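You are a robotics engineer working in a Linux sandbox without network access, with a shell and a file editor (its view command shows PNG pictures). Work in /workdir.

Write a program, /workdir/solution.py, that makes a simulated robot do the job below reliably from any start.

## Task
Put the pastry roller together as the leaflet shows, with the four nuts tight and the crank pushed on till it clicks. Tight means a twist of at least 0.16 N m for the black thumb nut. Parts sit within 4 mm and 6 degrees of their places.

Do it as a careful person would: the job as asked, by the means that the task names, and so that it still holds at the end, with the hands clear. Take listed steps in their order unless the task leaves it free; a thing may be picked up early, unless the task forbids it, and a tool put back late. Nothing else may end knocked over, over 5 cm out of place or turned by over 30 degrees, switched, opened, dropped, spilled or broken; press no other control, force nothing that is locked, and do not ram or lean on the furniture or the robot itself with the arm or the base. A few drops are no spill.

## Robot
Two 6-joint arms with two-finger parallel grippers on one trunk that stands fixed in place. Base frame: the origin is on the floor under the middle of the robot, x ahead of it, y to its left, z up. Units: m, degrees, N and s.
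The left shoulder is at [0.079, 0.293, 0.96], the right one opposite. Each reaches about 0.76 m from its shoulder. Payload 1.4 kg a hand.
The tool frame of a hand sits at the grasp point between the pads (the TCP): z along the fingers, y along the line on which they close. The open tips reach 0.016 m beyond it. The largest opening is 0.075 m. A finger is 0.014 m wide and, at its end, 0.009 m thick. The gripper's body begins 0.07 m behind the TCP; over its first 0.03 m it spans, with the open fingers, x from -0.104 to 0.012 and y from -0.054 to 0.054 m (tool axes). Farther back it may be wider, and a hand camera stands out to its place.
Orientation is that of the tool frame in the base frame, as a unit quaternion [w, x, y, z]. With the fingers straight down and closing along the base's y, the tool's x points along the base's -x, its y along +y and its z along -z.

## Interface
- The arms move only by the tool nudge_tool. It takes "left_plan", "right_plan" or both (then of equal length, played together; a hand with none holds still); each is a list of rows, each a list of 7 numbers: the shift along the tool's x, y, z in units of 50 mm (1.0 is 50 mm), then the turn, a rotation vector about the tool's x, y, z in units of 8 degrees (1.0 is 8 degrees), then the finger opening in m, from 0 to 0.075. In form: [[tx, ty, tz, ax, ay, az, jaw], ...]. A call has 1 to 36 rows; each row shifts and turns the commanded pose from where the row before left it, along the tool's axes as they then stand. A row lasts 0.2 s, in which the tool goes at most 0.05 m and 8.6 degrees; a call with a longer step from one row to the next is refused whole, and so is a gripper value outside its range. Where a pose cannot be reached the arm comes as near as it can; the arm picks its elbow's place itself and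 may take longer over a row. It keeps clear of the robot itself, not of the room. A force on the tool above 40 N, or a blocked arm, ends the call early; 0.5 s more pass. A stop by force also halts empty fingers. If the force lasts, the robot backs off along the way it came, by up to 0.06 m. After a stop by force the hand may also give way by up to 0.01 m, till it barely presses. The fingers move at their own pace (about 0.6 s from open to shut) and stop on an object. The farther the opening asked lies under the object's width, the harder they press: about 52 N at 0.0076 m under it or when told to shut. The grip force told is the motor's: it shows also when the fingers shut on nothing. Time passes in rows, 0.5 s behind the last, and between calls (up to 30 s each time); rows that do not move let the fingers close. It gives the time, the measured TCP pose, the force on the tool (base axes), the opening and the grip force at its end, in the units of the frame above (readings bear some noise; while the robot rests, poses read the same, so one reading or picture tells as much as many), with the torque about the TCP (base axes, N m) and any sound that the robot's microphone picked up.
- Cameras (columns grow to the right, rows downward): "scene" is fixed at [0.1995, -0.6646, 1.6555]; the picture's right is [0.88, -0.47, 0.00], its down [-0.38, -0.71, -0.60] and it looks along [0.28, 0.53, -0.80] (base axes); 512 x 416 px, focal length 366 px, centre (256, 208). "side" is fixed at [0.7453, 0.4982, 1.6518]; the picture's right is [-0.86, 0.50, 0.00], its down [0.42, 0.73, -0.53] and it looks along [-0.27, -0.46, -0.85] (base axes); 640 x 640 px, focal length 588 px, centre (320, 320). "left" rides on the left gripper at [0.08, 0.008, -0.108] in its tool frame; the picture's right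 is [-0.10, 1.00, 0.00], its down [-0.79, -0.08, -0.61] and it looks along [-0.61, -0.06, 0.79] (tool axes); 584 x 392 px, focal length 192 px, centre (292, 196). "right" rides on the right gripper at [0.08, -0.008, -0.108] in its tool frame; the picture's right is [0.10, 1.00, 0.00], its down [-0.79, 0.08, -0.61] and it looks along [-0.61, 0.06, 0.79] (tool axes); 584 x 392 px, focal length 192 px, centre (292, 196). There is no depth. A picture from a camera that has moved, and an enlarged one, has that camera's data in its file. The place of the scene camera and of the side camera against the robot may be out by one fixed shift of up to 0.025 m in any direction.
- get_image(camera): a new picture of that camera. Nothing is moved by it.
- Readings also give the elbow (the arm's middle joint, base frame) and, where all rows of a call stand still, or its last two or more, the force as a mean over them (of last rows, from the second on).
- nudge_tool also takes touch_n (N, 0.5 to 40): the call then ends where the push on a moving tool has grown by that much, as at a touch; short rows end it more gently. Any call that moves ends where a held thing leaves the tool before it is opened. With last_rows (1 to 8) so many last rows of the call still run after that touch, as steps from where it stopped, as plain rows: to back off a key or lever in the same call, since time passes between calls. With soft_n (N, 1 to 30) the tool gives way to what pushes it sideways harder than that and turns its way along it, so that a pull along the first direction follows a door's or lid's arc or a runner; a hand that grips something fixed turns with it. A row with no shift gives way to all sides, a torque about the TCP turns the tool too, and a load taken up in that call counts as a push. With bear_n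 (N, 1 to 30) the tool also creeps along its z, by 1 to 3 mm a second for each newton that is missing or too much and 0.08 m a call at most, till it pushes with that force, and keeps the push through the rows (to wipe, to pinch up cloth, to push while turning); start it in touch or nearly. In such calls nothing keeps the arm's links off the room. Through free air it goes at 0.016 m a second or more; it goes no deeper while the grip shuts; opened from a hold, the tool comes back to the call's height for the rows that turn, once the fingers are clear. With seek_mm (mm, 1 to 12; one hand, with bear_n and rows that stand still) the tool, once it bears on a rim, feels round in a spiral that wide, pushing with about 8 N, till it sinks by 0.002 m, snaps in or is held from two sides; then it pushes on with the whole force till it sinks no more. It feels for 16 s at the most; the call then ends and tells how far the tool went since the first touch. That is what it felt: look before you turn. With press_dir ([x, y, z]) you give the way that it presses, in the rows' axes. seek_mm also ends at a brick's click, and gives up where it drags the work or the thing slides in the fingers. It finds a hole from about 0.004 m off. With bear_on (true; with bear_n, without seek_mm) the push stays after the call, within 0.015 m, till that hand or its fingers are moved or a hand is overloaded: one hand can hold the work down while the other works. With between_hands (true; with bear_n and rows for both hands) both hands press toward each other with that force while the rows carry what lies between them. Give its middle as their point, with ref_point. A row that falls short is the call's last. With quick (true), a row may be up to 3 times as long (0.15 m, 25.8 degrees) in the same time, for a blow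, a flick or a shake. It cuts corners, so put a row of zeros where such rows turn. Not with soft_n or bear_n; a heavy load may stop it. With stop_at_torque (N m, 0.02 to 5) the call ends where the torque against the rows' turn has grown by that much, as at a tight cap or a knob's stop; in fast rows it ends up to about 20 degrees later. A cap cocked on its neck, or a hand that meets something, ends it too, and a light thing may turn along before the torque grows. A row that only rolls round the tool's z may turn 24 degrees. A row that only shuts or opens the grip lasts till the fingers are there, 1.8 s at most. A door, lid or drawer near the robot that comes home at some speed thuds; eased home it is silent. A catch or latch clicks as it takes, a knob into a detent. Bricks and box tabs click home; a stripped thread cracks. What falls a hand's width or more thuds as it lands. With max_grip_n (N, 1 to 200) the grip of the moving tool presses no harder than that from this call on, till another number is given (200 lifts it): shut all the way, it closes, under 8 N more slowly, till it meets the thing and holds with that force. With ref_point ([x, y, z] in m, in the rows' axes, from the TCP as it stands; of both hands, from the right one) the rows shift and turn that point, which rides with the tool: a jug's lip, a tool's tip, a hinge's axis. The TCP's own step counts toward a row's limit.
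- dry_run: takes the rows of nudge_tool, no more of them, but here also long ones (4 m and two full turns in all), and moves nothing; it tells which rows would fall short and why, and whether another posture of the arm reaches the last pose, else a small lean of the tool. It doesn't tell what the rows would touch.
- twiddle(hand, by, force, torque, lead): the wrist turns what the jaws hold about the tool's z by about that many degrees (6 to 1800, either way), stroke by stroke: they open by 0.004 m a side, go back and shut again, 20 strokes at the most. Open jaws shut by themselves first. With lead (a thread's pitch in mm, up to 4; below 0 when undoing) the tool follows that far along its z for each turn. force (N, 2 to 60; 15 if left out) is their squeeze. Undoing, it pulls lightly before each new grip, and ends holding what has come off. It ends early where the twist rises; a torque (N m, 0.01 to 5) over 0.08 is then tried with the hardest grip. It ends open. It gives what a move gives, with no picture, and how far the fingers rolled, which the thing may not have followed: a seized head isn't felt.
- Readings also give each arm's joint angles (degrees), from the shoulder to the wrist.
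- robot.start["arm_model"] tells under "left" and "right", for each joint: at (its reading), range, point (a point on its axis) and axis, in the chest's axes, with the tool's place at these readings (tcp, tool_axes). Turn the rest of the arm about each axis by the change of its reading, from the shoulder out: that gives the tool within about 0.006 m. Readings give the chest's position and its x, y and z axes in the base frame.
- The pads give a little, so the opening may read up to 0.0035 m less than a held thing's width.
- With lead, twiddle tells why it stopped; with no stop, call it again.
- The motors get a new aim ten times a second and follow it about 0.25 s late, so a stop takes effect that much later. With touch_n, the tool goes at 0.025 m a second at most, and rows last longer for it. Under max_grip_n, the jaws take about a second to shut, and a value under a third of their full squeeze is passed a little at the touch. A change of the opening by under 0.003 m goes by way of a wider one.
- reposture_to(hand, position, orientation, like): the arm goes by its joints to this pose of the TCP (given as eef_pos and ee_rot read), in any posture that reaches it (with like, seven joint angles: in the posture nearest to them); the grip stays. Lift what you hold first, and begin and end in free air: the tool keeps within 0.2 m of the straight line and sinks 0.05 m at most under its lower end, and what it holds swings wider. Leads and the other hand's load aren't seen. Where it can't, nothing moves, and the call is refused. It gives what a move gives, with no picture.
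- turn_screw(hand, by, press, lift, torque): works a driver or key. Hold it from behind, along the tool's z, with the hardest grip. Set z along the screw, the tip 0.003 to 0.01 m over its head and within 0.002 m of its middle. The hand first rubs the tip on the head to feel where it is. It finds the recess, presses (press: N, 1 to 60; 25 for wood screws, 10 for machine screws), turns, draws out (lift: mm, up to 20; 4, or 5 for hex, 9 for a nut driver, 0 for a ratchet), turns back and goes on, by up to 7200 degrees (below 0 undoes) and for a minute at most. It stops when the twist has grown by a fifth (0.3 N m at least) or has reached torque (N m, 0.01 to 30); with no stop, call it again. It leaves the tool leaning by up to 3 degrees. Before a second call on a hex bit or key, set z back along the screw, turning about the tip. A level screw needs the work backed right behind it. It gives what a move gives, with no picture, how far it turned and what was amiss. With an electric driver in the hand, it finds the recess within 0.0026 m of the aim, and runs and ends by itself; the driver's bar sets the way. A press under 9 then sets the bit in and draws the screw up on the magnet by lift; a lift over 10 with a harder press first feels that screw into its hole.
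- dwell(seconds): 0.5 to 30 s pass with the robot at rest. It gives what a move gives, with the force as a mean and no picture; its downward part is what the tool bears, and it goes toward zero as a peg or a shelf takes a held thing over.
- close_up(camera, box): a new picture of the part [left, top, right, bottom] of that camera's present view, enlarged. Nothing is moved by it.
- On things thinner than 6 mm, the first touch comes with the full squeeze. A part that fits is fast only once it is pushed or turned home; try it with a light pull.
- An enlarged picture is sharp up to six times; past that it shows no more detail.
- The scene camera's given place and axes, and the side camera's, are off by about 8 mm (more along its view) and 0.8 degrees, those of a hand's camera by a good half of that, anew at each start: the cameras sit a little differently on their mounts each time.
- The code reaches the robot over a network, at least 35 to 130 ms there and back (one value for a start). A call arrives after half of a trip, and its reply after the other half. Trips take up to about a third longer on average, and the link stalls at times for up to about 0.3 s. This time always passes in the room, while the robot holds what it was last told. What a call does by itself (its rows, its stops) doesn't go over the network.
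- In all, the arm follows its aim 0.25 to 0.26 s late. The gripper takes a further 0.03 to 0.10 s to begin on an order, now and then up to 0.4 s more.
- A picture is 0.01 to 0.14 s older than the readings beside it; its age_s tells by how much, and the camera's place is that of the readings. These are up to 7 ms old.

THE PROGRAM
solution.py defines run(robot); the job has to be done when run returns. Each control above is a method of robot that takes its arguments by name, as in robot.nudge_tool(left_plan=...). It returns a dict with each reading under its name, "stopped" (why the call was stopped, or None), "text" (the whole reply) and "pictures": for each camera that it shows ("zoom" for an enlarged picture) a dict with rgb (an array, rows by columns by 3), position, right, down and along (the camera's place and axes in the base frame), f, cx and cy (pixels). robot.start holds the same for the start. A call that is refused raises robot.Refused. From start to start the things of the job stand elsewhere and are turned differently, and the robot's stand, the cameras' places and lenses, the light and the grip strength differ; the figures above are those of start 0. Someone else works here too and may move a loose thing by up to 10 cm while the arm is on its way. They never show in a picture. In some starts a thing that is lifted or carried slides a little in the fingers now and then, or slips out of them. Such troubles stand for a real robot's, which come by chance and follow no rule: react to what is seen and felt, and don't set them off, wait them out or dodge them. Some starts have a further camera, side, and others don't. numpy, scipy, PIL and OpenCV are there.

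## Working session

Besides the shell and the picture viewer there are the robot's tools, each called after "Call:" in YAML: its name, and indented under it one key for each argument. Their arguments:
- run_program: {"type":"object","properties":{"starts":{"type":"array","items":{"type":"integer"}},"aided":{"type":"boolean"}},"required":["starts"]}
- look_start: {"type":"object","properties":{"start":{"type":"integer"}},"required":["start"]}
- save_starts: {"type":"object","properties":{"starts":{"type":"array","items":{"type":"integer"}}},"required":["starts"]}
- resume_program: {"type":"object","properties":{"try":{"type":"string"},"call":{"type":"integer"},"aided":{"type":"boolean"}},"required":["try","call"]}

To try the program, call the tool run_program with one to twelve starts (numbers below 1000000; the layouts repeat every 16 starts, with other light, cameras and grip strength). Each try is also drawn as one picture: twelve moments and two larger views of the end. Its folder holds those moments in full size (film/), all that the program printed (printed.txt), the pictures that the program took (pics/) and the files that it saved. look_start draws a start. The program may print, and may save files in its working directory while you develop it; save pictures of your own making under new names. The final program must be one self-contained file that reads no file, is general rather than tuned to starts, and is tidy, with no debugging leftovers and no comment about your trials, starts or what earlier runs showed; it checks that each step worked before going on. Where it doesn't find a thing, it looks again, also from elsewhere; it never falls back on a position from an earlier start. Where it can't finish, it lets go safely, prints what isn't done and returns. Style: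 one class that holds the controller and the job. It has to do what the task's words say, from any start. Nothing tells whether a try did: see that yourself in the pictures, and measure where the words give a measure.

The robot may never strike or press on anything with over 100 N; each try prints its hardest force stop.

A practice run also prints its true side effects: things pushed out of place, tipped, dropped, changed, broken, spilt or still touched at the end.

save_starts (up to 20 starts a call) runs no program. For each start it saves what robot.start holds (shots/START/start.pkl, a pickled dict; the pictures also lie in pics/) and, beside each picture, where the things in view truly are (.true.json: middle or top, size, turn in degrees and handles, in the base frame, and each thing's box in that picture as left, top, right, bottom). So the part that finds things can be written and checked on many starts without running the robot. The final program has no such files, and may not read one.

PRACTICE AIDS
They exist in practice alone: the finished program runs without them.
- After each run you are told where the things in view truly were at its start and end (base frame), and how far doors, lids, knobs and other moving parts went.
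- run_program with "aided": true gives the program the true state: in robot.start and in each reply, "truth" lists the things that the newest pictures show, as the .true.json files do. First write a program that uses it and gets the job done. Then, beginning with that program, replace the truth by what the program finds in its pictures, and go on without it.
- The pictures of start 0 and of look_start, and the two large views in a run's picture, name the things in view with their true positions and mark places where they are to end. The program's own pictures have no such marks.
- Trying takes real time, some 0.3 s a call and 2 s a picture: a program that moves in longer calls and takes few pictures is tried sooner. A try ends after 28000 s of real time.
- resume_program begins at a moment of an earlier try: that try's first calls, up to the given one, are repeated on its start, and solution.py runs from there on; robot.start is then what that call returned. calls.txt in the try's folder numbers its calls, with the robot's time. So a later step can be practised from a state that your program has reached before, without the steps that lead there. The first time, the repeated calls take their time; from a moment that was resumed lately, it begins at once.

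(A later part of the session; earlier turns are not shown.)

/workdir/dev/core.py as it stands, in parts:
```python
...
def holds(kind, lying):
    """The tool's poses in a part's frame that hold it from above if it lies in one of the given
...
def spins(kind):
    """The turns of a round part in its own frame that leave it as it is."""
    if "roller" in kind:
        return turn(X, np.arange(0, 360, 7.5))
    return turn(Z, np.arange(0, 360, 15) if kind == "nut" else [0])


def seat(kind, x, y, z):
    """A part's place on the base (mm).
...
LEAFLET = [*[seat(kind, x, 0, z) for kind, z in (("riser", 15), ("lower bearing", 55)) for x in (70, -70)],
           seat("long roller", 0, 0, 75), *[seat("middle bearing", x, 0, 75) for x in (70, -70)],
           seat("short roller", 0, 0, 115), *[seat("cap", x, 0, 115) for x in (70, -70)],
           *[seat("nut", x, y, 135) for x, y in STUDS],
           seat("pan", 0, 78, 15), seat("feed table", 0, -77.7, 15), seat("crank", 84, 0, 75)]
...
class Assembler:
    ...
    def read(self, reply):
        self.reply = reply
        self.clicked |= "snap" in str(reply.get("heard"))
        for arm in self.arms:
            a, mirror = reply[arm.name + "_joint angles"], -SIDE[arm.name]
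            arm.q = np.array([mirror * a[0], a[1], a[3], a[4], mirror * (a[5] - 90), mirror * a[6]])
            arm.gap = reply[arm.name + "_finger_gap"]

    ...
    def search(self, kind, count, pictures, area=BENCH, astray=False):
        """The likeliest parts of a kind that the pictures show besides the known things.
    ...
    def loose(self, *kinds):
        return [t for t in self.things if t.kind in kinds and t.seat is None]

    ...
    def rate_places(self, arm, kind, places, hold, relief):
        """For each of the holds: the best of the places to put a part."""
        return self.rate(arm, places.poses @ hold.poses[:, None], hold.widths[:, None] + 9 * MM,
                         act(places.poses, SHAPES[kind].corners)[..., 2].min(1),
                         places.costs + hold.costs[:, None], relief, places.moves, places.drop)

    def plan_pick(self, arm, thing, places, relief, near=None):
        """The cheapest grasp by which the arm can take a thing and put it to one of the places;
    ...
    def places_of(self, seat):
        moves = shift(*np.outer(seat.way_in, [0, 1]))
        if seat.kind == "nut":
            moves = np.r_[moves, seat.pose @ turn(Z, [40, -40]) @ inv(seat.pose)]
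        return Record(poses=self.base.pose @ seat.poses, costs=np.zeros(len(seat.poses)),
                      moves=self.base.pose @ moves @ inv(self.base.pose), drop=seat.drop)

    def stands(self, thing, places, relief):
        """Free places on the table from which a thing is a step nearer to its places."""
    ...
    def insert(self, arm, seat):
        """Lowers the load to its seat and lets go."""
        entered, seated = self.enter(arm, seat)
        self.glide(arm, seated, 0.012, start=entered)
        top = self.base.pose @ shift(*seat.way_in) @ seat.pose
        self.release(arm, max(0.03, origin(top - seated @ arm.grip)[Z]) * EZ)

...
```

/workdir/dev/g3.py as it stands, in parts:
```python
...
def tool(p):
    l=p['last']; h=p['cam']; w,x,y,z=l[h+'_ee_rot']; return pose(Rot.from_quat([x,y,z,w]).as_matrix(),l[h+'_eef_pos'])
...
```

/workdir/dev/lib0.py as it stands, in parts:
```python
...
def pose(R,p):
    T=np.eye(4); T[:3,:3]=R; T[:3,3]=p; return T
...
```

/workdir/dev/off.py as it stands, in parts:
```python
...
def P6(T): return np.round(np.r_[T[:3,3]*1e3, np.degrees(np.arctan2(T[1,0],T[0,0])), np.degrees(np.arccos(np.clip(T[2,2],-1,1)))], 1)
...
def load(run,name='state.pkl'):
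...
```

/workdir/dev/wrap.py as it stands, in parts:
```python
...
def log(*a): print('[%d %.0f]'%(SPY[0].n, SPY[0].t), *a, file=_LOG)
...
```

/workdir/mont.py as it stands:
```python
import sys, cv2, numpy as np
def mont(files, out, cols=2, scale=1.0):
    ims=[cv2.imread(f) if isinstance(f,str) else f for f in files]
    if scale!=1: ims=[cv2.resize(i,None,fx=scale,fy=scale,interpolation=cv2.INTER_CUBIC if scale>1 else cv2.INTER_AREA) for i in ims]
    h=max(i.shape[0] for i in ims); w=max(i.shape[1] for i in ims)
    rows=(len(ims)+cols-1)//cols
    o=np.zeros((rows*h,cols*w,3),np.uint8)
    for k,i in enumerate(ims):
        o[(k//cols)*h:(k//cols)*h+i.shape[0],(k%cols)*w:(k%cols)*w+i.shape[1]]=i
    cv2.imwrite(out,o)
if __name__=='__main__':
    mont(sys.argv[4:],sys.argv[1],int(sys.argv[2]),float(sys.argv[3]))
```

View /tmp/m.png

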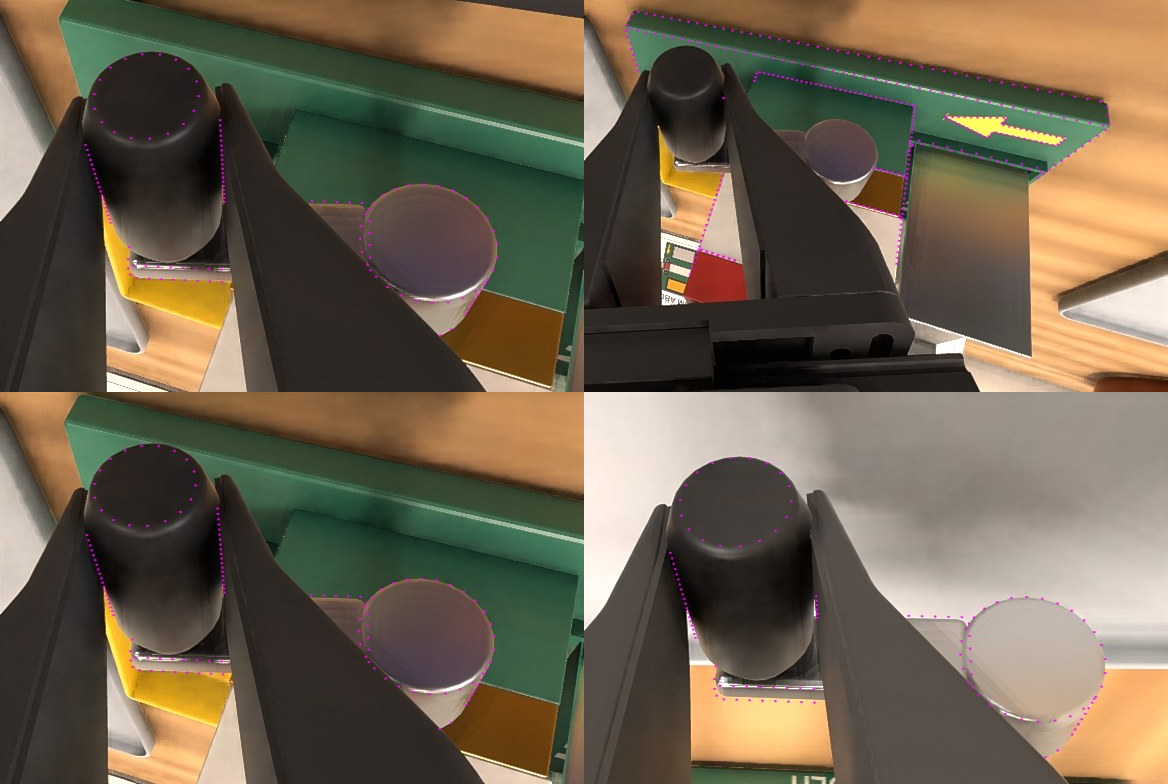

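```bash
cd /workdir && dev/L 043_start34 60 64 "search|base" | head -24; dev/L 043_start34 560 640 "settle|stroke|shut" | cut -c1-150 | head -30; echo; dev/L 043_start41 205 330 "settle|stroke|shut" | cut -c1-150 | head -50
```

```text
[61 113] thing cap [616. -62.8 743.1 22.6 1.6] 0.65 0.00
[61 113] thing cap [562.7 24.6 743.1 87.6 1. ] 0.60 0.00
[61 113] thing lower bearing [504.1 191.8 747.7 117.2 1.4] 0.67 0.00
[61 113] thing lower bearing [443.4 247.1 747.3 89.8 0.8] 0.67 0.00
[61 113] thing riser [454.2 438.2 743.4 97.2 0.9] 0.65 0.00
[61 113] thing riser [347.9 303.3 747.9 8.5 1.5] 0.58 0.00
[61 113] thing pan [488.9 -355.9 748.1 90.4 1.2] 0.68 0.00
[61 113] thing middle bearing [436. 44.8 743.1 81.8 0.4] 0.60 0.00
[61 113] thing middle bearing [631.7 357.1 743.4 71.7 1.3] 0.58 0.00
[61 113] thing short roller [409.2 -420.6 771.3 -90.1 0.2] 0.53 0.02
[61 113] thing long roller [333.5 -419.8 770.6 -90.2 0.5] 0.53 0.19
[61 113] thing crank [497. -457.4 760.1 -89.8 3.5] 0.50 0.00
[61 113] thing nut [578.1 248.4 746.8 0. 0.3] 0.66 0.00
[61 113] thing nut [353. 183.6 746.8 -0. 0.2] 0.64 0.00
[61 113] thing nut [269.5 223.5 742.9 -0. 0.3] 0.52 0.00
[61 113] thing nut [283.3 42.6 742.8 0. 0.1] 0.46 0.00
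[61 113] thing feed table [593.5 -361.4 748.3 149.2 1.5] 0.56 0.00
[61 113] thing tray [453.9 214.7 742.8 -0.9 0. ] 0.00 0.00
[61 113] thing tray [451.7 -418. 742.8 -0.2 0. ] 0.00 0.00
[61 113] thing cradle [409.2 -420.6 771.3 -90.1 0.2] 0.00 0.00
[61 113] thing cradle [333.5 -419.8 770.6 -90.2 0.5] 0.00 0.00
[61 113] DUMP 0
[61 113] STEP 0 riser
[64 122] sight riser pic 64 merit 0.78 score 0.78 share 1.00 moved [4.6 2.3 4.1 -0.7 0.6 -0.9] 
[565 1192] STOPPED nudge_tool stopped in row 29 (right hand): the torque grew by the amount asked; the commanded pose is now the measured one
[572 1199] base right pic 572 score 0.48 share 0.65 innov [0.4 1.2 -0.1 0.3 -0.2 0.1] -> [424.81 -124.02 744.34 -76.69] 
[572 1199] SEATED nut [-0.1 0.2 1.7 -0.2 0.4 -0. ] merits [0.56 0.56]
[572 1199] DUMP 13
[572 1199] STEP 13 nut
[576 1209] sight nut pic 576 merit 0.49 score 0.51 share 1.00 moved [1.1 -2.7 2.2 0.2 0.2 -0. ] 
[576 1209] SETBACK no grasp for the nut is within reach
[576 1209] STEP 13 nut
[576 1209] SETBACK no grasp for the nut is within reach
[576 1209] STEP 13 nut
[576 1209] SETBACK no grasp for the nut is within reach
[576 1209] STEP 13 nut
[576 1209] SETBACK no grasp for the nut is within reach
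[576 1209] STEP 13 nut
[576 1209] SETBACK no grasp for the nut is within reach
[576 1209] STEP 13 nut
[578 1227] END cpu 91 mem 494

[205 330] base right pic 205 score 0.55 share 0.57 innov [1.6 -1. -0.8 0.2 -0.5 0.4] -> [359.96 -250.05 743.47 93.13] 
[208 333] inspect long roller pic 208 merit 0.57 score 0.61 share 1.00 gap 38.2 moved [0. 0.1 -0.6 -0. 0.3 -0.1] 
[209 333] base right pic 209 score 0.53 share 0.58 innov [0.4 -0.7 -0.3 -0.1 -0.3 0.2] -> [359.96 -250.1 743. 93.19] 
[210 335] ENTER True aim [0. -0. 81. 0. 7.5] at [0.8 0.3 80.5 0.2 7.7] F [-0.01 0. -3.3 ]
[211 336] release long roller [-0.2 -1. 76.1 0.2 7.6]
[214 340] base right pic 214 score 0.55 share 0.74 innov [-1.2 0.7 -0.6 0.2 -0.2 -0.1] -> [360.11 -250.43 742.7 93.17] 
[214 340] SEATED long roller [0.9 -0.1 1.2 -0. -0.8 0.3] merits [0.53]
[214 340] DUMP 5
[214 340] STEP 5 middle bearing
[217 345] sight middle bearing pic 217 merit 0.64 score 0.74 share 1.00 moved [0.4 -0.3 0.1 1. 0. 1. ] 
[217 345] PICK middle bearing right cost 2.3 skew 0 gap 42 tool [361.4 -77.7 783.6 -47.2 179. ] grip [-0. -0. 41.]
[222 352] EMPTY middle bearing pic 217 merit 0.64 score 0.74 share 1.00 gap 0.1 moved [-0.2 1.9 46.9 -0.5 -0.8 -1.2] FAILED
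[222 352] SETBACK the middle bearing does not sit in the hand as it should
[223 353] STOPPED nudge_tool stopped in row 1 (right hand): the held thing left the tool; the commanded pose is now the measured one
[223 353] glide False off [-0.2 0.7 -29.6 -0. -0. -0.1] F [0.3, 0.2, 1.1]
[230 364] search middle bearing 3 [358.6 -75.6 755.9 7.3 90.7] 0.66
[230 364] REFIND middle bearing [362. -77.2 787.5 42.8 1. ] -> [358.2 -74.6 755.1 8.2 91.6] 
[230 364] STEP 5 middle bearing
[234 376] sight middle bearing pic 234 merit 0.88 score 0.88 share 1.00 moved [1.2 7.8 1.5 0.8 -0.1 -0.3] 
[234 376] PICK middle bearing left cost 9.3 skew 0 gap 42 tool [227.8 322.1 783.4 -114.4 142.5] grip [-0. -5.5 39.1]
[240 383] inspect middle bearing pic 240 merit 0.81 score 0.87 share 0.85 gap 21.2 moved [-2.2 0.1 -1.6 -0.2 1. 0.2] 
[243 394] inspect middle bearing pic 243 merit 0.79 score 0.87 share 0.86 gap 21.2 moved [0. -0.1 -0. -0.1 -0.1 0.1] 
[244 394] base left pic 244 score 0.45 share 0.57 innov [-4.9 -2.4 3.3 -0.1 0.3 -0.1] -> [360.88 -251.65 742.54 93.09] 
[245 396] glide True off [0. -2.2 6.9 -0.6 0.3 -0.5] F [1.0, -2.1, -0.6]
[246 396] glide True off [0.5 3.1 -5.9 0.8 -0.1 0.4] F [0.5, -3.6, -0.4]
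[249 398] inspect middle bearing pic 249 merit 0.81 score 0.88 share 0.88 gap 21.2 moved [0.1 -0. -0.1 -0. -0. -0.1] 
[250 398] base left pic 250 score 0.48 share 0.51 innov [-0.4 -1.3 0.6 -0.1 0.1 0.2] -> [360.9 -251.61 742.76 93.14] 
[253 400] inspect middle bearing pic 253 merit 0.81 score 0.88 share 0.88 gap 21.2 moved [-0.1 0. 0.1 0. -0.1 -0. ] 
[254 400] base left pic 254 score 0.47 share 0.50 innov [-1. 1.2 0.5 -0.1 0. -0. ] -> [360.76 -251.78 742.5 93.15] 
[258 403] inspect middle bearing pic 258 merit 0.81 score 0.88 share 0.88 gap 21.2 moved [0. 0. -0. 0. 0. -0.] 
[259 403] base left pic 259 score 0.48 share 0.52 innov [-1. 1.3 -0.8 -0.1 -0. -0. ] -> [360.68 -251.94 742.31 93.15] 
[260 405] ENTER True aim [70. -0. 132. 180. 0.] at [67.9 -1.3 145.7 -179.8 1.6] F [-2.16 0.82 3.1 ]
[262 406] inspect middle bearing pic 262 merit 0.82 score 0.88 share 0.88 gap 21.2 moved [0. 0. -0. 0. -0. -0.] 
[263 406] base left pic 263 score 0.47 share 0.49 innov [0.4 1. -1.3 -0. -0.1 -0. ] -> [360.6 -251.95 742.2 93.15] 
[264 413] ENTER True aim [70. -0. 132. 180. 0.] at [68.9 0.2 144.6 -180. 0.5] F [-0.55 -0.97 1. ]
[266 414] inspect middle bearing pic 266 merit 0.81 score 0.88 share 0.88 gap 21.2 moved [-0.1 -0. 0.1 0.1 -0.1 -0. ] 
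[267 414] base left pic 267 score 0.49 share 0.54 innov [-0.3 0.9 -0.3 0. 0. -0.1] -> [360.51 -251.97 742.17 93.15] 
[268 420] ENTER True aim [70. -0. 132. 180. 0.] at [66.7 -0.8 145.9 179.8 1.6] F [-2.93 -0.44 3. ]
[270 422] inspect middle bearing pic 270 merit 0.82 score 0.88 share 0.87 gap 21.2 moved [0. 0. -0. -0. 0. -0.] 
[271 422] base left pic 271 score 0.49 share 0.53 innov [-0.9 0.5 0.4 0. 0.1 -0.1] -> [360.45 -252.06 742.17 93.12] 
[272 429] ENTER True aim [70. -0. 132. 180. 0.] at [71.1 -0.8 134.2 -179.5 0.1] F [-1.74 -0.81 -0.6 ]
[273 431] release middle bearing [71. -0.1 76.9 -179.6 0.8]
[275 434] glide True off [2.4 -1.1 5. -0.3 0.1 -0.1] F [-0.8, 2.6, -0.9]
[276 434] base left pic 276 score 0.51 share 0.63 innov [0.9 -1.1 0.1 -0. 0.1 -0. ] -> [360.59 -251.81 742.2 93.1 ] 
[276 434] SEATED middle bearing [0.5 -0.2 1.2 -0.2 -0. 0.5] merits [0.79 0.77 0.61 0.52 0.53 0.52]
[276 434] DUMP 6
[276 434] STEP 6 middle bearing
[276 434] SETBACK no grasp for the middle bearing is within reach
[276 434] STEP 6 middle bearing
[276 434] SETBACK no grasp for the middle bearing is within reach
```

```bash
cd /workdir && grep -l seek_mm dev/*.py src_bak1/* 2>/dev/null; ls dev; cat dev/p1.py; ls /tmp/*.py
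```

```text
L
c1.py
c2.py
c3.py
core.py
d1.py
d2.py
d3.py
d4.py
d5.py
d6.py
d7.py
dr.py
e1.py
e2.py
e3.py
ed.py
f1.py
f2.py
fr.py
fr2.py
g1.py
g2.py
g3.py
g4.py
g5.py
g6.py
g7.py
g8.py
g9.py
h1.py
h2.py
h3.py
j1.py
j2.py
j3.py
kin0.py
lay.py
lib0.py
mks.py
n1.py
off.py
ov1.py
p0.py
p1.py
p2.py
p3.py
p4.py
p5.py
q1.py
r1.py
r2.py
r3.py
r4.py
r5.py
r6.py
r7.py
r8.py
sh.py
showlog.py
t1.py
t2.py
t3.py
t4.py
t5.py
t6.py
views.pkl
vis0.py
wrap.py
x1.py
from off import *
def surveyed(run):
    d=pickle.load(open(f'runs/{run}/state.pkl','rb')); s=Assembler(Fake()); s.state,s.doubt=d['state'],d['doubt']
    for a,b in zip(s.arms,d['arms']): a.mount=b['mount']
    s.things=[thing_at(t['kind'],t['pose']) for t in pickle.load(open(f'runs/{run}/things.pkl','rb'))]; s.base=s.things[0]
    for t in sorted([t for t in s.things if t.kind=='short roller'],key=lambda t:t.pose[0,3])[:1]: t.kind='long roller'; t.body=SHAPES[t.kind]
    level=np.zeros(MAP_SIZE,np.uint8); corners=np.concatenate([act(t.pose,t.body.corners) for t in s.things])[:,1::-1]
    s.level=cv2.fillConvexPoly(level,cv2.convexHull(np.round((corners-MAP_CORNER[::-1])/CELL).astype(np.int32)),1)>0
    return s
def simulate(s,name,first=0):
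    out=[]; t00=time.time()
    for k,st in enumerate(LEAFLET):
        places=s.places_of(st); txt=st.kind[:4]+':'; things=s.loose(st.kind)
        if not things: out.append(txt+'NONE'); continue
        thing=things[0]
        for _ in range(4*(k>=first)):
            p=s.plan_fetch(things,places)
            if not np.isfinite(p.cost): txt+=' NOPLAN'+str([list(map(int,P6(t.pose)[[0,1,3]])) for t in things]); break
            a=p.arm; a.load,a.grip,a.width=p.thing,p.grip,p.width; things=[p.thing]; thing=p.thing
            txt+=' %s%.0f/s%.0f/t%.0f/w%.0f'%(a.name[0].upper(),p.cost,p.skew,np.degrees(np.arccos(-p.tool[2,2])),p.width*1e3)
            G=s.plan_place(a,places)
            if G is not None:
                txt+=' t%.0f'%(np.degrees(np.arccos(-(G@inv(a.grip))[2,2])))
                if st.kind=='nut':
                    txt+=' %d'%(3*len(s.stroke(a,thing,shift(z=.008)@st.pose,a.grip[None])[0])); a.load=None
                    grips=inv(shift(z=12.5*MM)@hanging(0,np.array([0,10,-10,20,-20,30,-30]))@shift(z=-PAD))
                    for b in s.arms: ps,g=s.stroke(b,thing,st.pose,grips); txt+=' %s%d@%.0f'%(b.name[0],3*len(ps),np.degrees(np.arccos(-g[2,2])))
                a.load=None; break
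            S=s.stands(p.thing,places,s.relief(floor=-1)); G=s.plan_place(a,S); a.load=None
            if G is None: txt+=' NOSTAND'; break
            p.thing.pose=G
        thing.seat=st.pose; thing.pose=s.base.pose@st.pose
        if k>=first: out.append(txt)
    print(name,'%.0fs'%(time.time()-t00),'base',P6(s.base.pose)[[0,1,3]],' | '.join(out),flush=True)
if __name__=='__main__':
  for run in sys.argv[2:]: simulate(surveyed(run),run[4:],int(sys.argv[1]))
/tmp/c1.py
/tmp/c2.py
/tmp/c3.py
/tmp/c4.py
/tmp/c5.py
/tmp/e.py
/tmp/e1.py
/tmp/e10.py
/tmp/e2.py
/tmp/e3.py
/tmp/e4.py
/tmp/e5.py
/tmp/e6.py
/tmp/e7.py
/tmp/e8.py
/tmp/e9.py
/tmp/m1.py
/tmp/q1.py
/tmp/t.py
/tmp/t1.py
/tmp/t2.py
```

```bash
cd /workdir && export OMP_NUM_THREADS=1 && cat > /tmp/d1.py <<'E'
import sys; sys.path.insert(0,'dev')
from off import *
s=load(sys.argv[1],sys.argv[2]); seat=LEAFLET[int(sys.argv[3])]
for t in s.things:
    if t.seat is None: print(t.kind,P6(t.pose),t.missing,t.astray,t.misses)
t=s.loose(seat.kind)[0]
relief=s.relief(floor=-1)
pl=s.places_of(seat)
for arm in s.arms:
    poses=t.pose@spins(t.kind); hold=holds(t.kind,poses)
    on=s.rate_places(arm,t.kind,pl,hold,relief).costs
    print(arm.name,'holds',len(on),'onward',np.isfinite(on).sum(), 'pick',s.plan_pick(arm,t,pl,relief).cost)
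st=s.stands(t,pl,relief); print('stands',np.isfinite(st.costs).sum(),np.sort(st.costs)[:5])
for arm in s.arms:
    on=s.rate_places(arm,t.kind,st,hold,relief).costs
    print(arm.name,'holds',len(on),'onward',np.isfinite(on).sum(), 'pick',s.plan_pick(arm,t,st,relief).cost)
E
python3 /tmp/d1.py 043_start34 back576.pkl 13; python3 /tmp/d1.py 043_start41 back276.pkl 6; python3 mont.py /tmp/m.png 2 1 runs/043_start34/o0576_sight.jpg runs/043_start41/o0217_sight.jpg
```

```text
base [ 424.8 -124.   744.3  -76.7    0. ] False False 0
pan [ 490.3 -354.3  744.9   90.     0.9] False False 0
crank [ 497.  -457.4  760.1  -89.8    3.5] False False 0
nut [270.6 220.8 745.1  -0.    0.2] False False 0
feed table [ 593.5 -361.4  748.3  149.2    1.5] False False 0
tray [450.7 216.2 745.   -0.7   0. ] False False 0
tray [ 457.7 -418.4  742.7   -0.8    0. ] False False 0
cradle [ 409.2 -420.6  771.3  -90.1    0.2] False False 0
cradle [ 333.5 -419.8  770.6  -90.2    0.5] False False 0
left holds 90 onward 14 pick inf
right holds 90 onward 26 pick inf
stands 2400 [4.73 4.73 4.73 4.73 4.73]
left holds 90 onward 66 pick inf
right holds 90 onward 66 pick inf
base [ 360.6 -251.8  742.2   93.1    0. ] False False 0
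cap [ 555.9 -119.   743.    -1.9    1.7] False False 0
cap [474.7  85.8 746.8 154.7   2.6] False False 0
pan [ 542.6 -309.6  743.5   77.     1.6] False False 0
short roller [ 307.3 -514.7  769.5  -90.8    0.7] False False 0
crank [ 394.2 -556.3  758.6  -89.8    2.9] False False 0
nut [462.7 211.9 746.3  -0.    0.1] False False 0
nut [271.6   5.9 747.7   0.    0.3] False False 0
nut [236.3  78.9 747.2  -0.    0.3] False False 0
nut [ 194.  -194.9  742.3    0.     0.2] False False 0
feed table [ 439.1 -422.7  746.9  169.3    0.6] False False 0
tray [351.8 114.8 744.2  -0.3   0. ] False False 0
tray [ 355.9 -511.9  742.7    0.1    0. ] False False 0
cradle [ 232.1 -519.3  771.3  -90.3    0.6] False False 0
cradle [ 307.4 -518.4  771.5  -90.2    0.5] False False 0
middle bearing [358.2 -74.6 755.1   8.2  91.6] False True 0
left holds 360 onward 0 pick inf
right holds 360 onward 0 pick inf
stands 200 [1.08 1.15 1.15 1.15 1.24]
left holds 360 onward 63 pick inf
right holds 360 onward 63 pick inf
```

View /tmp/m.png

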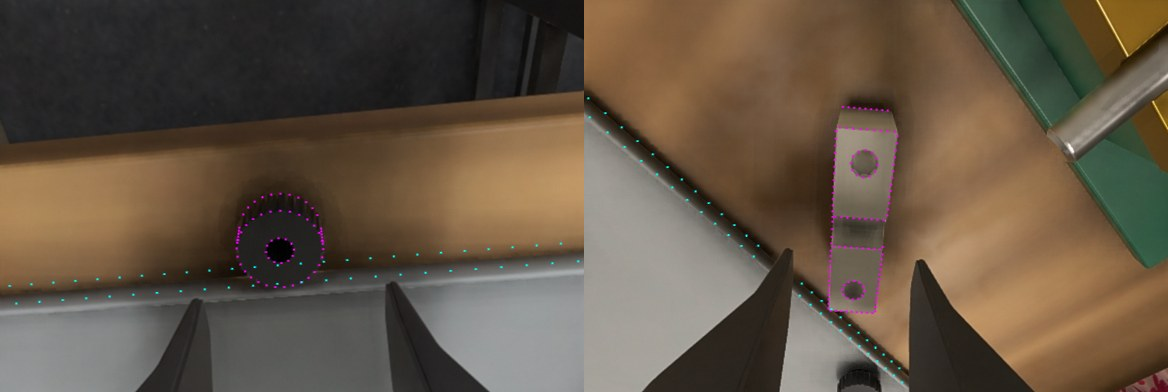

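```bash
cd /workdir && for r in runs/03[4-9]* runs/04*; do [ -f $r/log.txt ] || continue; echo "$(basename $r) steps=$(grep -c DUMP $r/log.txt) picks=$(grep -c PICK $r/log.txt) | $(grep -E 'EMPTY' $r/log.txt | awk '{print $1,$4}' | tr -d '[' | tr '\n' ' ') | left: $(grep -c 'left the tool' $r/log.txt) | moved: $(grep -c 'SETBACK the .* is not where' $r/log.txt)"; done; grep -h -B3 EMPTY runs/04[23]*/log.txt | grep -E "PICK|EMPTY|inspect" | cut -c1-140
```

```text
034_start28 steps=1 picks=1 |  | left: 0 | moved: 0
035_start28 steps=0 picks=0 |  | left: 0 | moved: 0
036_start28 steps=1 picks=3 |  | left: 0 | moved: 0
037_start28 steps=1 picks=1 |  | left: 0 | moved: 0
038_start32 steps=18 picks=29 |  | left: 0 | moved: 1
038_start36 steps=14 picks=24 |  | left: 0 | moved: 1
038_start40 steps=15 picks=17 | 678 pan  | left: 0 | moved: 1
038_start47 steps=17 picks=53 |  | left: 0 | moved: 1
039_start32 steps=0 picks=0 |  | left: 0 | moved: 0
039_start40 steps=0 picks=0 |  | left: 0 | moved: 0
040_start36 steps=0 picks=0 |  | left: 0 | moved: 0
040_start47 steps=0 picks=0 |  | left: 0 | moved: 0
040_start5 steps=0 picks=0 |  | left: 0 | moved: 0
041_start36 steps=0 picks=0 |  | left: 0 | moved: 0
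042_start33 steps=7 picks=8 | 196 middle 213 middle  | left: 2 | moved: 0
042_start34 steps=1 picks=0 |  | left: 0 | moved: 0
042_start41 steps=3 picks=3 |  | left: 0 | moved: 0
042_start44 steps=10 picks=11 | 71 riser  | left: 1 | moved: 2
042_start45 steps=3 picks=2 |  | left: 0 | moved: 0
042_start63 steps=0 picks=0 |  | left: 0 | moved: 0
043_start33 steps=18 picks=22 |  | left: 0 | moved: 4
043_start34 steps=14 picks=14 |  | left: 0 | moved: 0
043_start41 steps=7 picks=9 | 73 riser 222 middle  | left: 2 | moved: 0
043_start44 steps=17 picks=23 | 72 riser  | left: 1 | moved: 3
043_start45 steps=17 picks=24 |  | left: 0 | moved: 0
043_start63 steps=17 picks=45 |  | left: 0 | moved: 1
[196 298] EMPTY middle bearing pic 191 merit 0.00 score 0.00 share 0.00 gap 0.0 moved [ 86.4   6.9 -23.7  86.   -0.9  82.8] FAILED
[213 324] EMPTY middle bearing pic 207 merit 0.71 score 0.71 share 0.74 gap 0.3 moved [ 32.  -87.5  37.5  97.   -1.6  98.5] FAILED
[71 135] EMPTY riser pic 66 merit 0.62 score 0.71 share 1.00 gap 0.1 moved [30.5 63.8 52.   0.6  0.4 76.4] FAILED
[73 132] EMPTY riser pic 65 merit 0.55 score 0.75 share 0.66 gap 0.0 moved [ 78.5  48.2  42.6   0.1   1.6 134.4] FAILED
[222 352] EMPTY middle bearing pic 217 merit 0.64 score 0.74 share 1.00 gap 0.1 moved [-0.2  1.9 46.9 -0.5 -0.8 -1.2] FAILED
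[72 131] EMPTY riser pic 66 merit 0.73 score 0.79 share 0.60 gap 0.3 moved [ 75.  -65.2  49.4   0.8  -0.6 -18.9] FAILED
```

```bash
cd /workdir && for r in runs/04[23]*; do echo $r; grep -E "inspect" $r/log.txt | sed -E 's/  +/ /g; s/\[ /[/g' | awk '{ i=index($0,"moved"); s=substr($0,i+7); gsub(/[\[\]]/,"",s); split(s,a," "); d=sqrt(a[1]^2+a[3]^2); if (d>3.5 || a[5]>4 || a[5]<-4) print }' | grep -v crank | cut -c1-130; done; tail -n 12 runs/043_start41/printed.txt
```

```text
runs/042_start33
runs/042_start34
runs/042_start41
runs/042_start44
runs/042_start45
runs/042_start63
runs/043_start33
[95 151] inspect riser pic 95 merit 0.80 score 0.82 share 1.00 gap 21.7 moved [-1.5 0.2 -3.2 0.4 -0.6 -0. ] 
[156 216] inspect lower bearing pic 156 merit 0.83 score 0.83 share 1.00 gap 22.0 moved [-3.4 0.1 -1.4 -0. -0.4 -0.5] 
runs/043_start34
[312 482] inspect cap pic 312 merit 0.91 score 0.91 share 0.94 gap 20.9 moved [-2.9 -0.2 -2.2 -0.3 -1.3 0.3] 
runs/043_start41
runs/043_start44
[291 411] inspect middle bearing pic 291 merit 0.77 score 0.85 share 0.98 gap 21.3 moved [2.2 -0. 4.9 -0.2 0.8 0. ] 
runs/043_start45
[127 220] inspect lower bearing pic 127 merit 0.84 score 0.85 share 0.94 gap 21.1 moved [1.8 0.1 -3.3 -0.2 0.7 -0. ] 
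[697 1527] inspect pan pic 697 merit 0.75 score 0.75 share 0.70 gap 1.5 moved [-0.3 0.8 4.3 -0.1 -0.2 0. ] 
[703 1538] inspect pan pic 703 merit 0.73 score 0.74 share 0.70 gap 1.5 moved [0.9 -0.7 -4. 1.6 0.4 0.4] 
runs/043_start63
[96 156] inspect riser pic 96 merit 0.94 score 0.94 share 1.00 gap 21.7 moved [-1.5 -0.1 -4.2 -0.1 0.7 -0. ] 
[150 255] inspect lower bearing pic 150 merit 0.81 score 0.81 share 1.00 gap 21.8 moved [-0.4 -0. -3.7 0.2 -0. 0.3] 
[242 471] inspect lower bearing pic 242 merit 0.81 score 0.85 share 1.00 gap 21.8 moved [-3.3 -0.1 4.1 -0.8 1.3 -0.8] 
[403 731] inspect cap pic 403 merit 0.82 score 0.86 share 0.79 gap 20.9 moved [-1.5 -0.2 -3.3 -0. -0.1 0.4] 
[73] the riser does not sit in the hand as it should
[222] the middle bearing does not sit in the hand as it should
[276] no grasp for the middle bearing is within reach
[276] no grasp for the middle bearing is within reach
[276] no grasp for the middle bearing is within reach
[276] no grasp for the middle bearing is within reach
[276] no grasp for the middle bearing is within reach
Stopped because no grasp for the middle bearing is within reach. Not fitted: middle bearing, short roller, cap, cap, nut, nut, nut, nut, pan, feed table, crank
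```

```bash
cd /workdir && dev/L 042_start33 190 214 | grep -v search | cut -c1-150; echo; dev/L 042_start44 65 73 | cut -c1-150; echo; dev/L 043_start44 65 74| cut -c1-150; echo; dev/L 043_start41 65 74| cut -c1-150; dev/L 043_start41 217 223| cut -c1-150; sed -n 217,224p runs/043_start41/calls.txt | cut -c1-200
```

```text
[191 292] sight middle bearing pic 191 merit 0.73 score 0.78 share 1.00 moved [-4.6 6. 0. 0.4 1.5 -0.6] 
[191 292] sight nut pic 191 merit 0.00 score 0.00 share 0.00 moved [0. -0. 1.8 -0. 0. 0. ] FAILED
[191 292] PICK middle bearing left cost 9.7 skew 0 gap 42 tool [493.5 233.5 782.1 -151. 134.4] grip [0. 6.4 41.9]
[192 294] settle 1 [-15.9 1.4 -5.8 -1.3 -0.7 0.7] -> [0.9 0.5 0.4 -0.2 -0. 0. ]
[193 295] settle 0 [0.8 -0. -0.2 -0.1 0. 0.2] -> [0.8 -0. -0.2 -0.1 0. 0.2]
[194 296] shut 21.5
[196 298] EMPTY middle bearing pic 191 merit 0.00 score 0.00 share 0.00 gap 0.0 moved [86.4 6.9 -23.7 86. -0.9 82.8] FAILED
[196 298] SETBACK the middle bearing does not sit in the hand as it should
[197 299] STOPPED nudge_tool stopped in row 1 (left hand): the held thing left the tool; the commanded pose is now the measured one
[197 299] glide False off [0.7 -0.3 -26.4 0.1 -0.2 -0.2] F [0.1, -0.7, 1.2]
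[204 309] REFIND middle bearing [501.9 234.5 787.8 118.4 0.7] -> [497.3 251.3 756.2 -53.4 94.9] 
[204 309] STEP 5 middle bearing
[207 318] sight middle bearing pic 207 merit 0.74 score 0.81 share 1.00 moved [2.8 0.7 0.5 0. 0.4 -0.1] 
[207 318] sight cap pic 207 merit 0.71 score 0.71 share 0.74 moved [-4.2 -4.1 0.1 -0. -0. 0.6] 
[207 318] PICK middle bearing left cost 12.9 skew 15 gap 48 tool [589.2 217.6 778.8 -119.7 134.4] grip [0. 6.4 38.4]
[208 320] settle 1 [-10.1 -4.5 -9. 0.1 -0.1 -0.1] -> [0.9 0.4 -1.2 0.1 0. 0.3]
[210 322] settle 1 [2. 2. 2.5 -0.7 0.1 0.3] -> [0.9 1.3 0. 0.1 -0. -0. ]
[211 323] shut 21.7
[213 324] EMPTY middle bearing pic 207 merit 0.71 score 0.71 share 0.74 gap 0.3 moved [32. -87.5 37.5 97. -1.6 98.5] FAILED
[213 324] SETBACK the middle bearing does not sit in the hand as it should
[214 325] STOPPED nudge_tool stopped in row 2 (left hand): the held thing left the tool; the commanded pose is now the measured one
[214 325] glide False off [-0.2 -0.9 -27. 0.1 -0. 0.1] F [0.8, -0.1, -0.6]

[66 130] sight riser pic 66 merit 0.61 score 0.62 share 1.00 moved [-0.8 0.8 -3. 0.3 0.2 -0.3] 
[66 130] sight nut pic 66 merit 0.38 score 0.59 share 0.36 moved [-2.2 -0.4 -0.3 0.4 -0.1 -0. ] 
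[66 130] sight nut pic 66 merit 0.62 score 0.71 share 1.00 moved [-0.5 -0.7 -0.9 -0.2 0.2 0. ] 
[66 130] PICK riser left cost 7.3 skew 0 gap 42 tool [226.3 356.7 789. 166.1 179.7] grip [0. 0. 44.5]
[67 131] settle 1 [-1.5 1.8 -18.7 -0.3 -0.5 -0.3] -> [-0.4 -0.3 1.3 0. 0.1 -0. ]
[68 132] settle 0 [0.9 -0.1 1.1 0. 0.1 -0.1] -> [0.9 -0.1 1.1 0. 0.1 -0.1]
[69 134] shut 21.5
[71 135] EMPTY riser pic 66 merit 0.62 score 0.71 share 1.00 gap 0.1 moved [30.5 63.8 52. 0.6 0.4 76.4] FAILED
[71 135] SETBACK the riser does not sit in the hand as it should
[72 136] STOPPED nudge_tool stopped in row 1 (left hand): the held thing left the tool; the commanded pose is now the measured one
[72 136] glide False off [0.8 0.5 -29.5 -0.1 -0.2 -0.1] F [0.6, 1.1, 0.3]

[66 124] sight riser pic 66 merit 0.64 score 0.64 share 1.00 moved [-4.4 -1.2 -2.4 -0.4 -0.1 -0.6] 
[66 124] sight lower bearing pic 66 merit 0.88 score 0.88 share 0.98 moved [0.4 0.8 -3.4 -0.6 0.3 -0.6] 
[66 124] sight middle bearing pic 66 merit 0.73 score 0.79 share 0.60 moved [-3. -0.6 -0.8 0.3 0.9 -0.5] 
[66 124] PICK riser left cost 8.4 skew 0 gap 42 tool [336.2 173. 790.6 143.7 179.2] grip [0. 0. 44.5]
[67 126] settle 1 [-1.1 5. -17.9 0.4 0.1 -1. ] -> [0.7 1.8 1.8 -0.4 0.1 0.3]
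[69 128] settle 1 [0.3 -0.9 1.3 -0.2 0.2 -0.3] -> [2.8 0.1 0.8 -0.1 0.4 0.4]
[70 129] shut 21.4
[72 131] EMPTY riser pic 66 merit 0.73 score 0.79 share 0.60 gap 0.3 moved [75. -65.2 49.4 0.8 -0.6 -18.9] FAILED
[72 131] SETBACK the riser does not sit in the hand as it should
[73 132] STOPPED nudge_tool stopped in row 1 (left hand): the held thing left the tool; the commanded pose is now the measured one
[73 132] glide False off [0.9 -0.5 -29.8 -0. -0.2 -0. ] F [-0.2, 0.3, 1.1]

[65 124] sight riser pic 65 merit 0.84 score 0.85 share 1.00 moved [2.3 3.3 -0.9 0.2 0. -0.5] 
[65 124] sight lower bearing pic 65 merit 0.73 score 0.73 share 0.82 moved [0.1 2.7 -1.2 0. -1. -0.4] 
[65 124] sight middle bearing pic 65 merit 0.87 score 0.87 share 0.40 moved [-0.5 -0.9 -1.2 -1.4 0.1 -0. ] 
[65 124] sight nut pic 65 merit 0.55 score 0.75 share 0.66 moved [-1.8 -0.4 0.7 0. 0.2 0. ] 
[65 124] PICK riser right cost 8.0 skew 0 gap 42 tool [358.9 24.5 790.3 -136.1 179.2] grip [0. 0. 44.5]
[68 127] glide True off [3.5 3.9 7. -0.1 -1.1 0.1] F [2.6, 1.3, -0.3]
[68 127] settle 3 [-2. -0.5 -13.9 0.3 -0.4 -0.5] -> [-5.3 0.2 -7. -0.1 -1.1 0.1]
[70 130] settle 1 [-0.1 1.4 3.5 -0. -0.1 -0. ] -> [3.1 -0.7 0.4 0.1 0.6 0.1]
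[71 131] shut 21.7
[73 132] EMPTY riser pic 65 merit 0.55 score 0.75 share 0.66 gap 0.0 moved [78.5 48.2 42.6 0.1 1.6 134.4] FAILED
[73 132] SETBACK the riser does not sit in the hand as it should
[74 134] STOPPED nudge_tool stopped in row 1 (right hand): the held thing left the tool; the commanded pose is now the measured one
[74 134] glide False off [0.6 -0.2 -30.4 -0.1 0. 0. ] F [-0.2, -0.2, 0.7]
[217 345] sight middle bearing pic 217 merit 0.64 score 0.74 share 1.00 moved [0.4 -0.3 0.1 1. 0. 1. ] 
[217 345] PICK middle bearing right cost 2.3 skew 0 gap 42 tool [361.4 -77.7 783.6 -47.2 179. ] grip [-0. -0. 41.]
[218 347] settle 1 [-0.7 -1. -15.4 0.5 0.8 1.2] -> [0.5 0.2 0.5 -0.2 0.5 -0.2]
[219 349] settle 0 [0.9 0.1 -1.2 -0.3 0.1 -0.2] -> [0.9 0.1 -1.2 -0.3 0.1 -0.2]
[220 350] shut 21.2
[222 352] EMPTY middle bearing pic 217 merit 0.64 score 0.74 share 1.00 gap 0.1 moved [-0.2 1.9 46.9 -0.5 -0.8 -1.2] FAILED
[222 352] SETBACK the middle bearing does not sit in the hand as it should
[223 353] STOPPED nudge_tool stopped in row 1 (right hand): the held thing left the tool; the commanded pose is now the measured one
[223 353] glide False off [-0.2 0.7 -29.6 -0. -0. -0.1] F [0.3, 0.2, 1.1]
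217 345.5 s close_up
218 347.3 s nudge_tool
219 348.6 s nudge_tool
220 350.0 s nudge_tool
221 351.6 s nudge_tool
222 351.8 s close_up
223 352.7 s nudge_tool
224 353.9 s nudge_tool
```

```bash
cd /workdir && python3 - <<'E'
import re,glob,numpy as np,collections
H={'riser':40,'middle bearing':40,'cap':20,'lower bearing':20}
T=collections.defaultdict(list)
for f in sorted(glob.glob('runs/0[234]*/log.txt')):
    L=open(f).read().split('\n')
    for i,l in enumerate(L):
        m=re.search(r'PICK (.*) (left|right) cost.*tool \[(.*)\] grip \[(.*)\]',l)
        if not m: continue
        k=m.group(1); tool=list(map(float,m.group(3).split())); g=list(map(float,m.group(4).split()))
        nxt=next((x for x in L[i+1:i+14] if 'inspect' in x or 'EMPTY' in x or 'SETBACK' in x),'')
        res='E' if 'EMPTY' in nxt else 'ok' if 'inspect' in nxt else 'x'
        if k in H:
            d=H[k]-(g[2]-9*np.cos(np.radians(180-tool[4])))
            T[round(d)].append((f.split('/')[1],res))
for d in sorted(T): print(d,len(T[d]),collections.Counter(r for _,r in T[d]), sorted(set(n for n,r in T[d] if r=='ok')) if d<9 else '')
E
```

```text
-2 6 Counter({'ok': 6}) ['023_start28', '032_start28', '038_start32', '042_start44', '043_start44']
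-1 1 Counter({'ok': 1}) ['042_start44']
1 18 Counter({'ok': 10, 'x': 8}) ['022_start28', '032_start22', '038_start32', '038_start36', '043_start33', '043_start34', '043_start44', '043_start45', '043_start63']
4 99 Counter({'ok': 89, 'x': 6, 'E': 4}) ['020_start28', '021_start28', '023_start19', '023_start28', '032_start19', '032_start22', '032_start28', '032_start29', '038_start32', '038_start36', '038_start40', '038_start47', '042_start33', '042_start41', '042_start44', '042_start45', '043_start33', '043_start34', '043_start41', '043_start44', '043_start45', '043_start63']
5 41 Counter({'ok': 39, 'x': 2}) ['022_start28', '023_start28', '032_start19', '032_start22', '032_start28', '032_start29', '038_start32', '038_start36', '038_start40', '038_start47', '042_start33', '042_start44', '042_start45', '043_start33', '043_start34', '043_start44', '043_start45', '043_start63']
8 19 Counter({'ok': 17, 'E': 2}) ['020_start28', '021_start28', '023_start28', '032_start22', '032_start28', '038_start36', '042_start33', '043_start33', '043_start34', '043_start41', '043_start44', '043_start45', '043_start63']
12 12 Counter({'ok': 12}) 
```

```bash
cd /workdir && grep -h -E "REFIND" runs/03[2-9]*/log.txt runs/04*/log.txt | sed -E 's/  +/ /g; s/\[ /[/g' | cut -c1-120; dev/L 043_start41 74 135 "settle|base|shut" | cut -c1-140 | head -30; grep -c . runs/043_start41/joints.txt
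```

```text
[121 205] REFIND lower bearing [340.1 173.2 746.5 174.3 0.5] -> [339.6 172.5 745.7 -6.1 3.1] 
[219 340] REFIND middle bearing [407.2 172.8 746.2 98.6 0.8] -> [427. 165. 745.3 117. 1.2] 
[148 253] REFIND lower bearing [201.8 103. 741.5 60. 0.1] -> [201.5 102.3 741.7 59.5 1.3] 
[155 266] REFIND long roller [240.4 -361.5 766.6 90.5 0.7] -> [237.7 -362.1 773.6 -89.3 1.6] 
[386 672] REFIND cap [449. 395.1 743.5 91.8 1.5] -> [452.1 394.5 743. 90.1 1.8] 
[401 700] REFIND cap [449.7 396.3 744.5 91.1 1.1] -> [452.7 393.9 742.8 89.9 1.6] 
[240 362] REFIND long roller [416. -182.9 814.4 27.4 0. ] -> [416. -182.9 814.4 27.4 0. ] missing
[298 481] REFIND long roller [416. -182.9 814.4 27.4 0. ] -> [416. -182.9 814.4 27.4 0. ] missing
[361 621] REFIND long roller [423.7 -179.3 761.7 26.1 1.2] -> [423.7 -179.3 761.7 26.1 1.2] missing
[419 749] REFIND long roller [423.7 -179.3 761.7 26.1 1.2] -> [670. -366.7 760.7 96.8 6.2] 
[97 628] REFIND crank [486.3 -149. 752.1 45.8 4. ] -> [486. -151.1 752.4 45. 3.5] 
[230 405] REFIND long roller [582.5 -104.5 761.1 -105.4 15. ] -> [583.9 -106.2 761.2 -105.5 15.4] 
[434 726] REFIND nut [447.2 59.7 746.6 -0. 0.6] -> [450.4 56.6 743.8 -0. 2.3] 
[627 1179] REFIND nut [553.2 -40.8 740.6 0. 0.8] -> [557.7 -40.3 737.1 -0.2 3. ] 
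[315 463] REFIND cap [384.5 136.9 741.1 -59.8 0.3] -> [439.4 138.7 737.8 122.6 3.2] 
[330 493] REFIND cap [438.6 140.3 740.5 122.5 0.8] -> [438. 138.8 739.1 122.2 2.7] 
[367 554] REFIND cap [682.9 72.5 734.9 -170.6 0.9] -> [681.4 74.4 736.6 -169.8 3.1] 
[655 1222] REFIND nut [442.7 -49.9 881.5 -146.2 0.5] -> [733.3 256. 746.8 -98.7 87.6] 
[699 1303] REFIND nut [447.4 -46.5 876.9 -59.7 0.5] -> [445.6 -47.2 879.4 -92.3 1. ] 
[876 1662] REFIND nut [658.3 262.5 753.8 -99. 89.3] -> [694.2 261.7 752.6 80. 89.5] 
[890 1699] REFIND nut [624.3 266. 752.6 80. 89.5] -> [684.3 265.1 738.7 -1.3 24.5] 
[903 1718] REFIND nut [676.8 268.5 748.7 -1.7 37.1] -> [682.5 266.6 744.5 -1.6 37. ] 
[118 193] REFIND lower bearing [447.8 -120.6 742.7 102.6 1. ] -> [513.2 -141.7 743.4 103. 1.4] 
[737 1552] REFIND pan [597.7 -329.7 783.4 95.4 0.4] -> [764.2 -441.6 769.4 8.9 78.8] 
[147 249] REFIND lower bearing [630.3 97.6 732.1 176.7 1.6] -> [650.4 91.8 731.3 7.8 2.1] 
[160 275] REFIND lower bearing [648.1 89.7 732. 7.3 1.2] -> [650.4 93.3 731.8 7.8 2.2] 
[183 318] REFIND lower bearing [476.4 -71.6 735.3 75.3 0.3] -> [531.6 -91.1 732.4 74.8 2.5] 
[196 336] REFIND lower bearing [529.1 -91. 735.9 75.4 1.1] -> [529.4 -92.3 738.6 75.2 0.6] 
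[403 632] REFIND cap [557. 46.1 747.5 2.6 1.8] -> [554.9 42.7 739. 1.3 3.5] 
[419 666] REFIND cap [558.4 45.1 745. 2.1 2.5] -> [552.9 44.7 742.2 -178. 2.4] 
[435 700] REFIND cap [558.5 45.2 746.7 -177.9 2.6] -> [553.6 45.1 742.5 2. 2.8] 
[450 734] REFIND cap [558.9 45. 746.7 2.4 4.3] -> [553.1 45. 741.9 1.9 1.7] 
[465 766] REFIND cap [557.4 44. 744.5 1.9 0.8] -> [554.2 43.2 741.1 1.6 3.6] 
[877 1784] REFIND feed table [539.5 -451.8 741.9 127.5 0.5] -> [540.9 -449.4 742.4 128. 0.2] 
[204 309] REFIND middle bearing [501.9 234.5 787.8 118.4 0.7] -> [497.3 251.3 756.2 -53.4 94.9] 
[221 333] REFIND middle bearing [596.2 223.7 788. 150.5 0.7] -> [588. 220.4 740.5 163.9 1. ] 
[79 145] REFIND riser [229.5 355.7 791.3 76.2 0.2] -> [228.2 357.6 750.3 75. 2.2] 
[175 293] REFIND lower bearing [203.4 102.9 743.4 60.2 0.1] -> [202.6 102.3 741.3 60.5 0.5] 
[186 322] REFIND lower bearing [202.6 102.3 741.3 60.5 0.5] -> [201.8 102.3 743.3 60.4 0.4] 
[127 223] REFIND lower bearing [505.2 191.3 747.9 116.8 0.8] -> [499.6 190.3 746.5 116.2 2. ] 
[82 151] REFIND riser [359.6 25.9 790.8 133.9 0.9] -> [358.3 21.8 747.5 134.6 1.4] 
[230 364] REFIND middle bearing [362. -77.2 787.5 42.8 1. ] -> [358.2 -74.6 755.1 8.2 91.6] 
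[80 140] REFIND riser [338.2 171.7 792. 53.7 0.6] -> [340.1 175. 749.3 53.8 0.7] 
[466 748] REFIND nut [430.2 345.8 745.6 0. 0.2] -> [405.5 276.9 747.2 0.2 4.6] 
[281 433] REFIND cap [613.4 -229.8 738.7 167.7 2.2] -> [614. -228. 736.1 168.1 2.3] 
[126 202] REFIND lower bearing [509.7 153.6 740.7 69.8 0.5] -> [509.4 155.8 741.6 69.8 1.2] 
[176 308] REFIND lower bearing [610.6 102. 740.2 176.9 1.2] -> [691.1 76.7 737.3 176. 2.2] 
[190 341] REFIND lower bearing [607.2 106.1 740. 177.1 1.7] -> [691. 78. 735.4 176.6 1.3] 
[203 374] REFIND lower bearing [606.7 107.5 739.7 177.5 1.7] -> [690.5 78.4 736. 176.9 1.2] 
[216 406] REFIND lower bearing [605.8 107. 739.4 177.7 1.5] -> [689.7 78.6 735.8 176.9 1.9] 
[233 449] REFIND lower bearing [605.4 104.8 740.7 176.6 1.4] -> [633.5 100.6 736.6 21.9 2. ] 
[435 784] REFIND cap [563.6 45.4 739.6 0.7 1.4] -> [544.5 44.9 743.9 1.3 0.9] 
[74 134] STOPPED nudge_tool stopped in row 1 (right hand): the held thing left the tool; the commanded pose is now the measured one
[74 134] glide False off [0.6 -0.2 -30.4 -0.1 0. 0. ] F [-0.2, -0.2, 0.7]
[82 151] search riser 3 [359.1 21.2 742.5 134.4 0.8] 0.70
[82 151] REFIND riser [359.6 25.9 790.8 133.9 0.9] -> [358.3 21.8 747.5 134.6 1.4] 
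[82 151] STEP 0 riser
[86 164] sight riser pic 86 merit 0.81 score 0.85 share 1.00 moved [1. -2.1 -1.2 -0.2 0.1 -0.2] 
[86 164] sight lower bearing pic 86 merit 0.76 score 0.76 share 0.80 moved [1.4 -0.1 0.7 -0.1 -0.7 -0. ] 
[86 164] sight middle bearing pic 86 merit 0.87 score 0.87 share 0.50 moved [0.7 0.3 0.5 -0.5 0.1 -0.1] 
[86 164] sight nut pic 86 merit 0.48 score 0.74 share 0.79 moved [0.1 0.9 0.8 0.1 0.1 0. ] 
[86 164] PICK riser right cost 7.8 skew 0 gap 42 tool [358.1 24.5 790.8 -135.6 178.5] grip [0. 0. 44.5]
[88 167] glide True off [2.3 3.1 3.7 -0.1 -0.7 -0. ] F [-0.2, -1.3, 0.4]
[92 171] inspect riser pic 92 merit 0.78 score 0.84 share 0.92 gap 21.5 moved [-1. -0.2 -2. -0.2 -0.1 0. ] 
[94 175] inspect riser pic 94 merit 0.81 score 0.82 share 0.92 gap 21.5 moved [0. 0. -0.2 -0.1 -0. -0. ] 
[98 177] inspect riser pic 98 merit 0.80 score 0.81 share 0.96 gap 21.5 moved [0. -0. 0. -0. 0. -0.] 
[104 181] inspect riser pic 104 merit 0.81 score 0.82 share 0.94 gap 21.5 moved [-0. 0. -0. 0. 0. -0.] 
[106 183] ENTER True aim [70. 0. 132. -0. 0.] at [70.5 -0.4 134.1 -0.2 0.2] F [-0.09 0.31 -1. ]
[107 185] release riser [71.8 -0.6 46.8 -0.2 0.3]
[111 190] SEATED riser [0.4 -1.1 -0.7 -0.6 -0.4 -0.3] merits [0.58 0.52 0.46 0.47 0.54 0.49]
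[111 190] DUMP 1
[111 190] STEP 1 riser
[115 202] sight riser pic 115 merit 0.72 score 0.73 share 1.00 moved [-3.7 2.7 -1.6 0.3 -0.2 -0.5] 
[115 202] sight lower bearing pic 115 merit 0.78 score 0.78 share 1.00 moved [-1.5 5. -3. 0.2 1.2 -0.3] 
[115 202] PICK riser left cost 13.1 skew 0 gap 42 tool [307.4 234. 781.7 178.5 179.6] grip [0. 0. 37.]
[120 210] inspect riser pic 120 merit 0.68 score 0.75 share 1.00 gap 21.5 moved [-1.1 0. -1. -0.7 -0.2 0.2] 
[122 216] release riser [151.5 67.1 0.4 12.3 0.4]
[124 219] glide True off [-0.5 -0.1 5.1 0.2 0.2 0.1] F [0.1, 0.2, -0.7]
[125 219] sight riser pic 125 merit 0.82 score 0.82 share 1.00 moved [0.7 -3.8 0.3 -0. -0.2 0.2] 
[129 230] sight riser pic 129 merit 0.77 score 0.84 share 1.00 moved [-0.7 -0.6 -1.5 -0.3 0.4 -0.4] 
[129 230] sight middle bearing pic 129 merit 0.59 score 0.74 share 0.60 moved [-0.7 -1.6 0.6 0.6 -0. -0.7] 
[129 230] PICK riser right cost 7.8 skew 0 gap 42 tool [284. -103.8 786.3 -165.2 179.7] grip [0. 0. 44.5]
178
```

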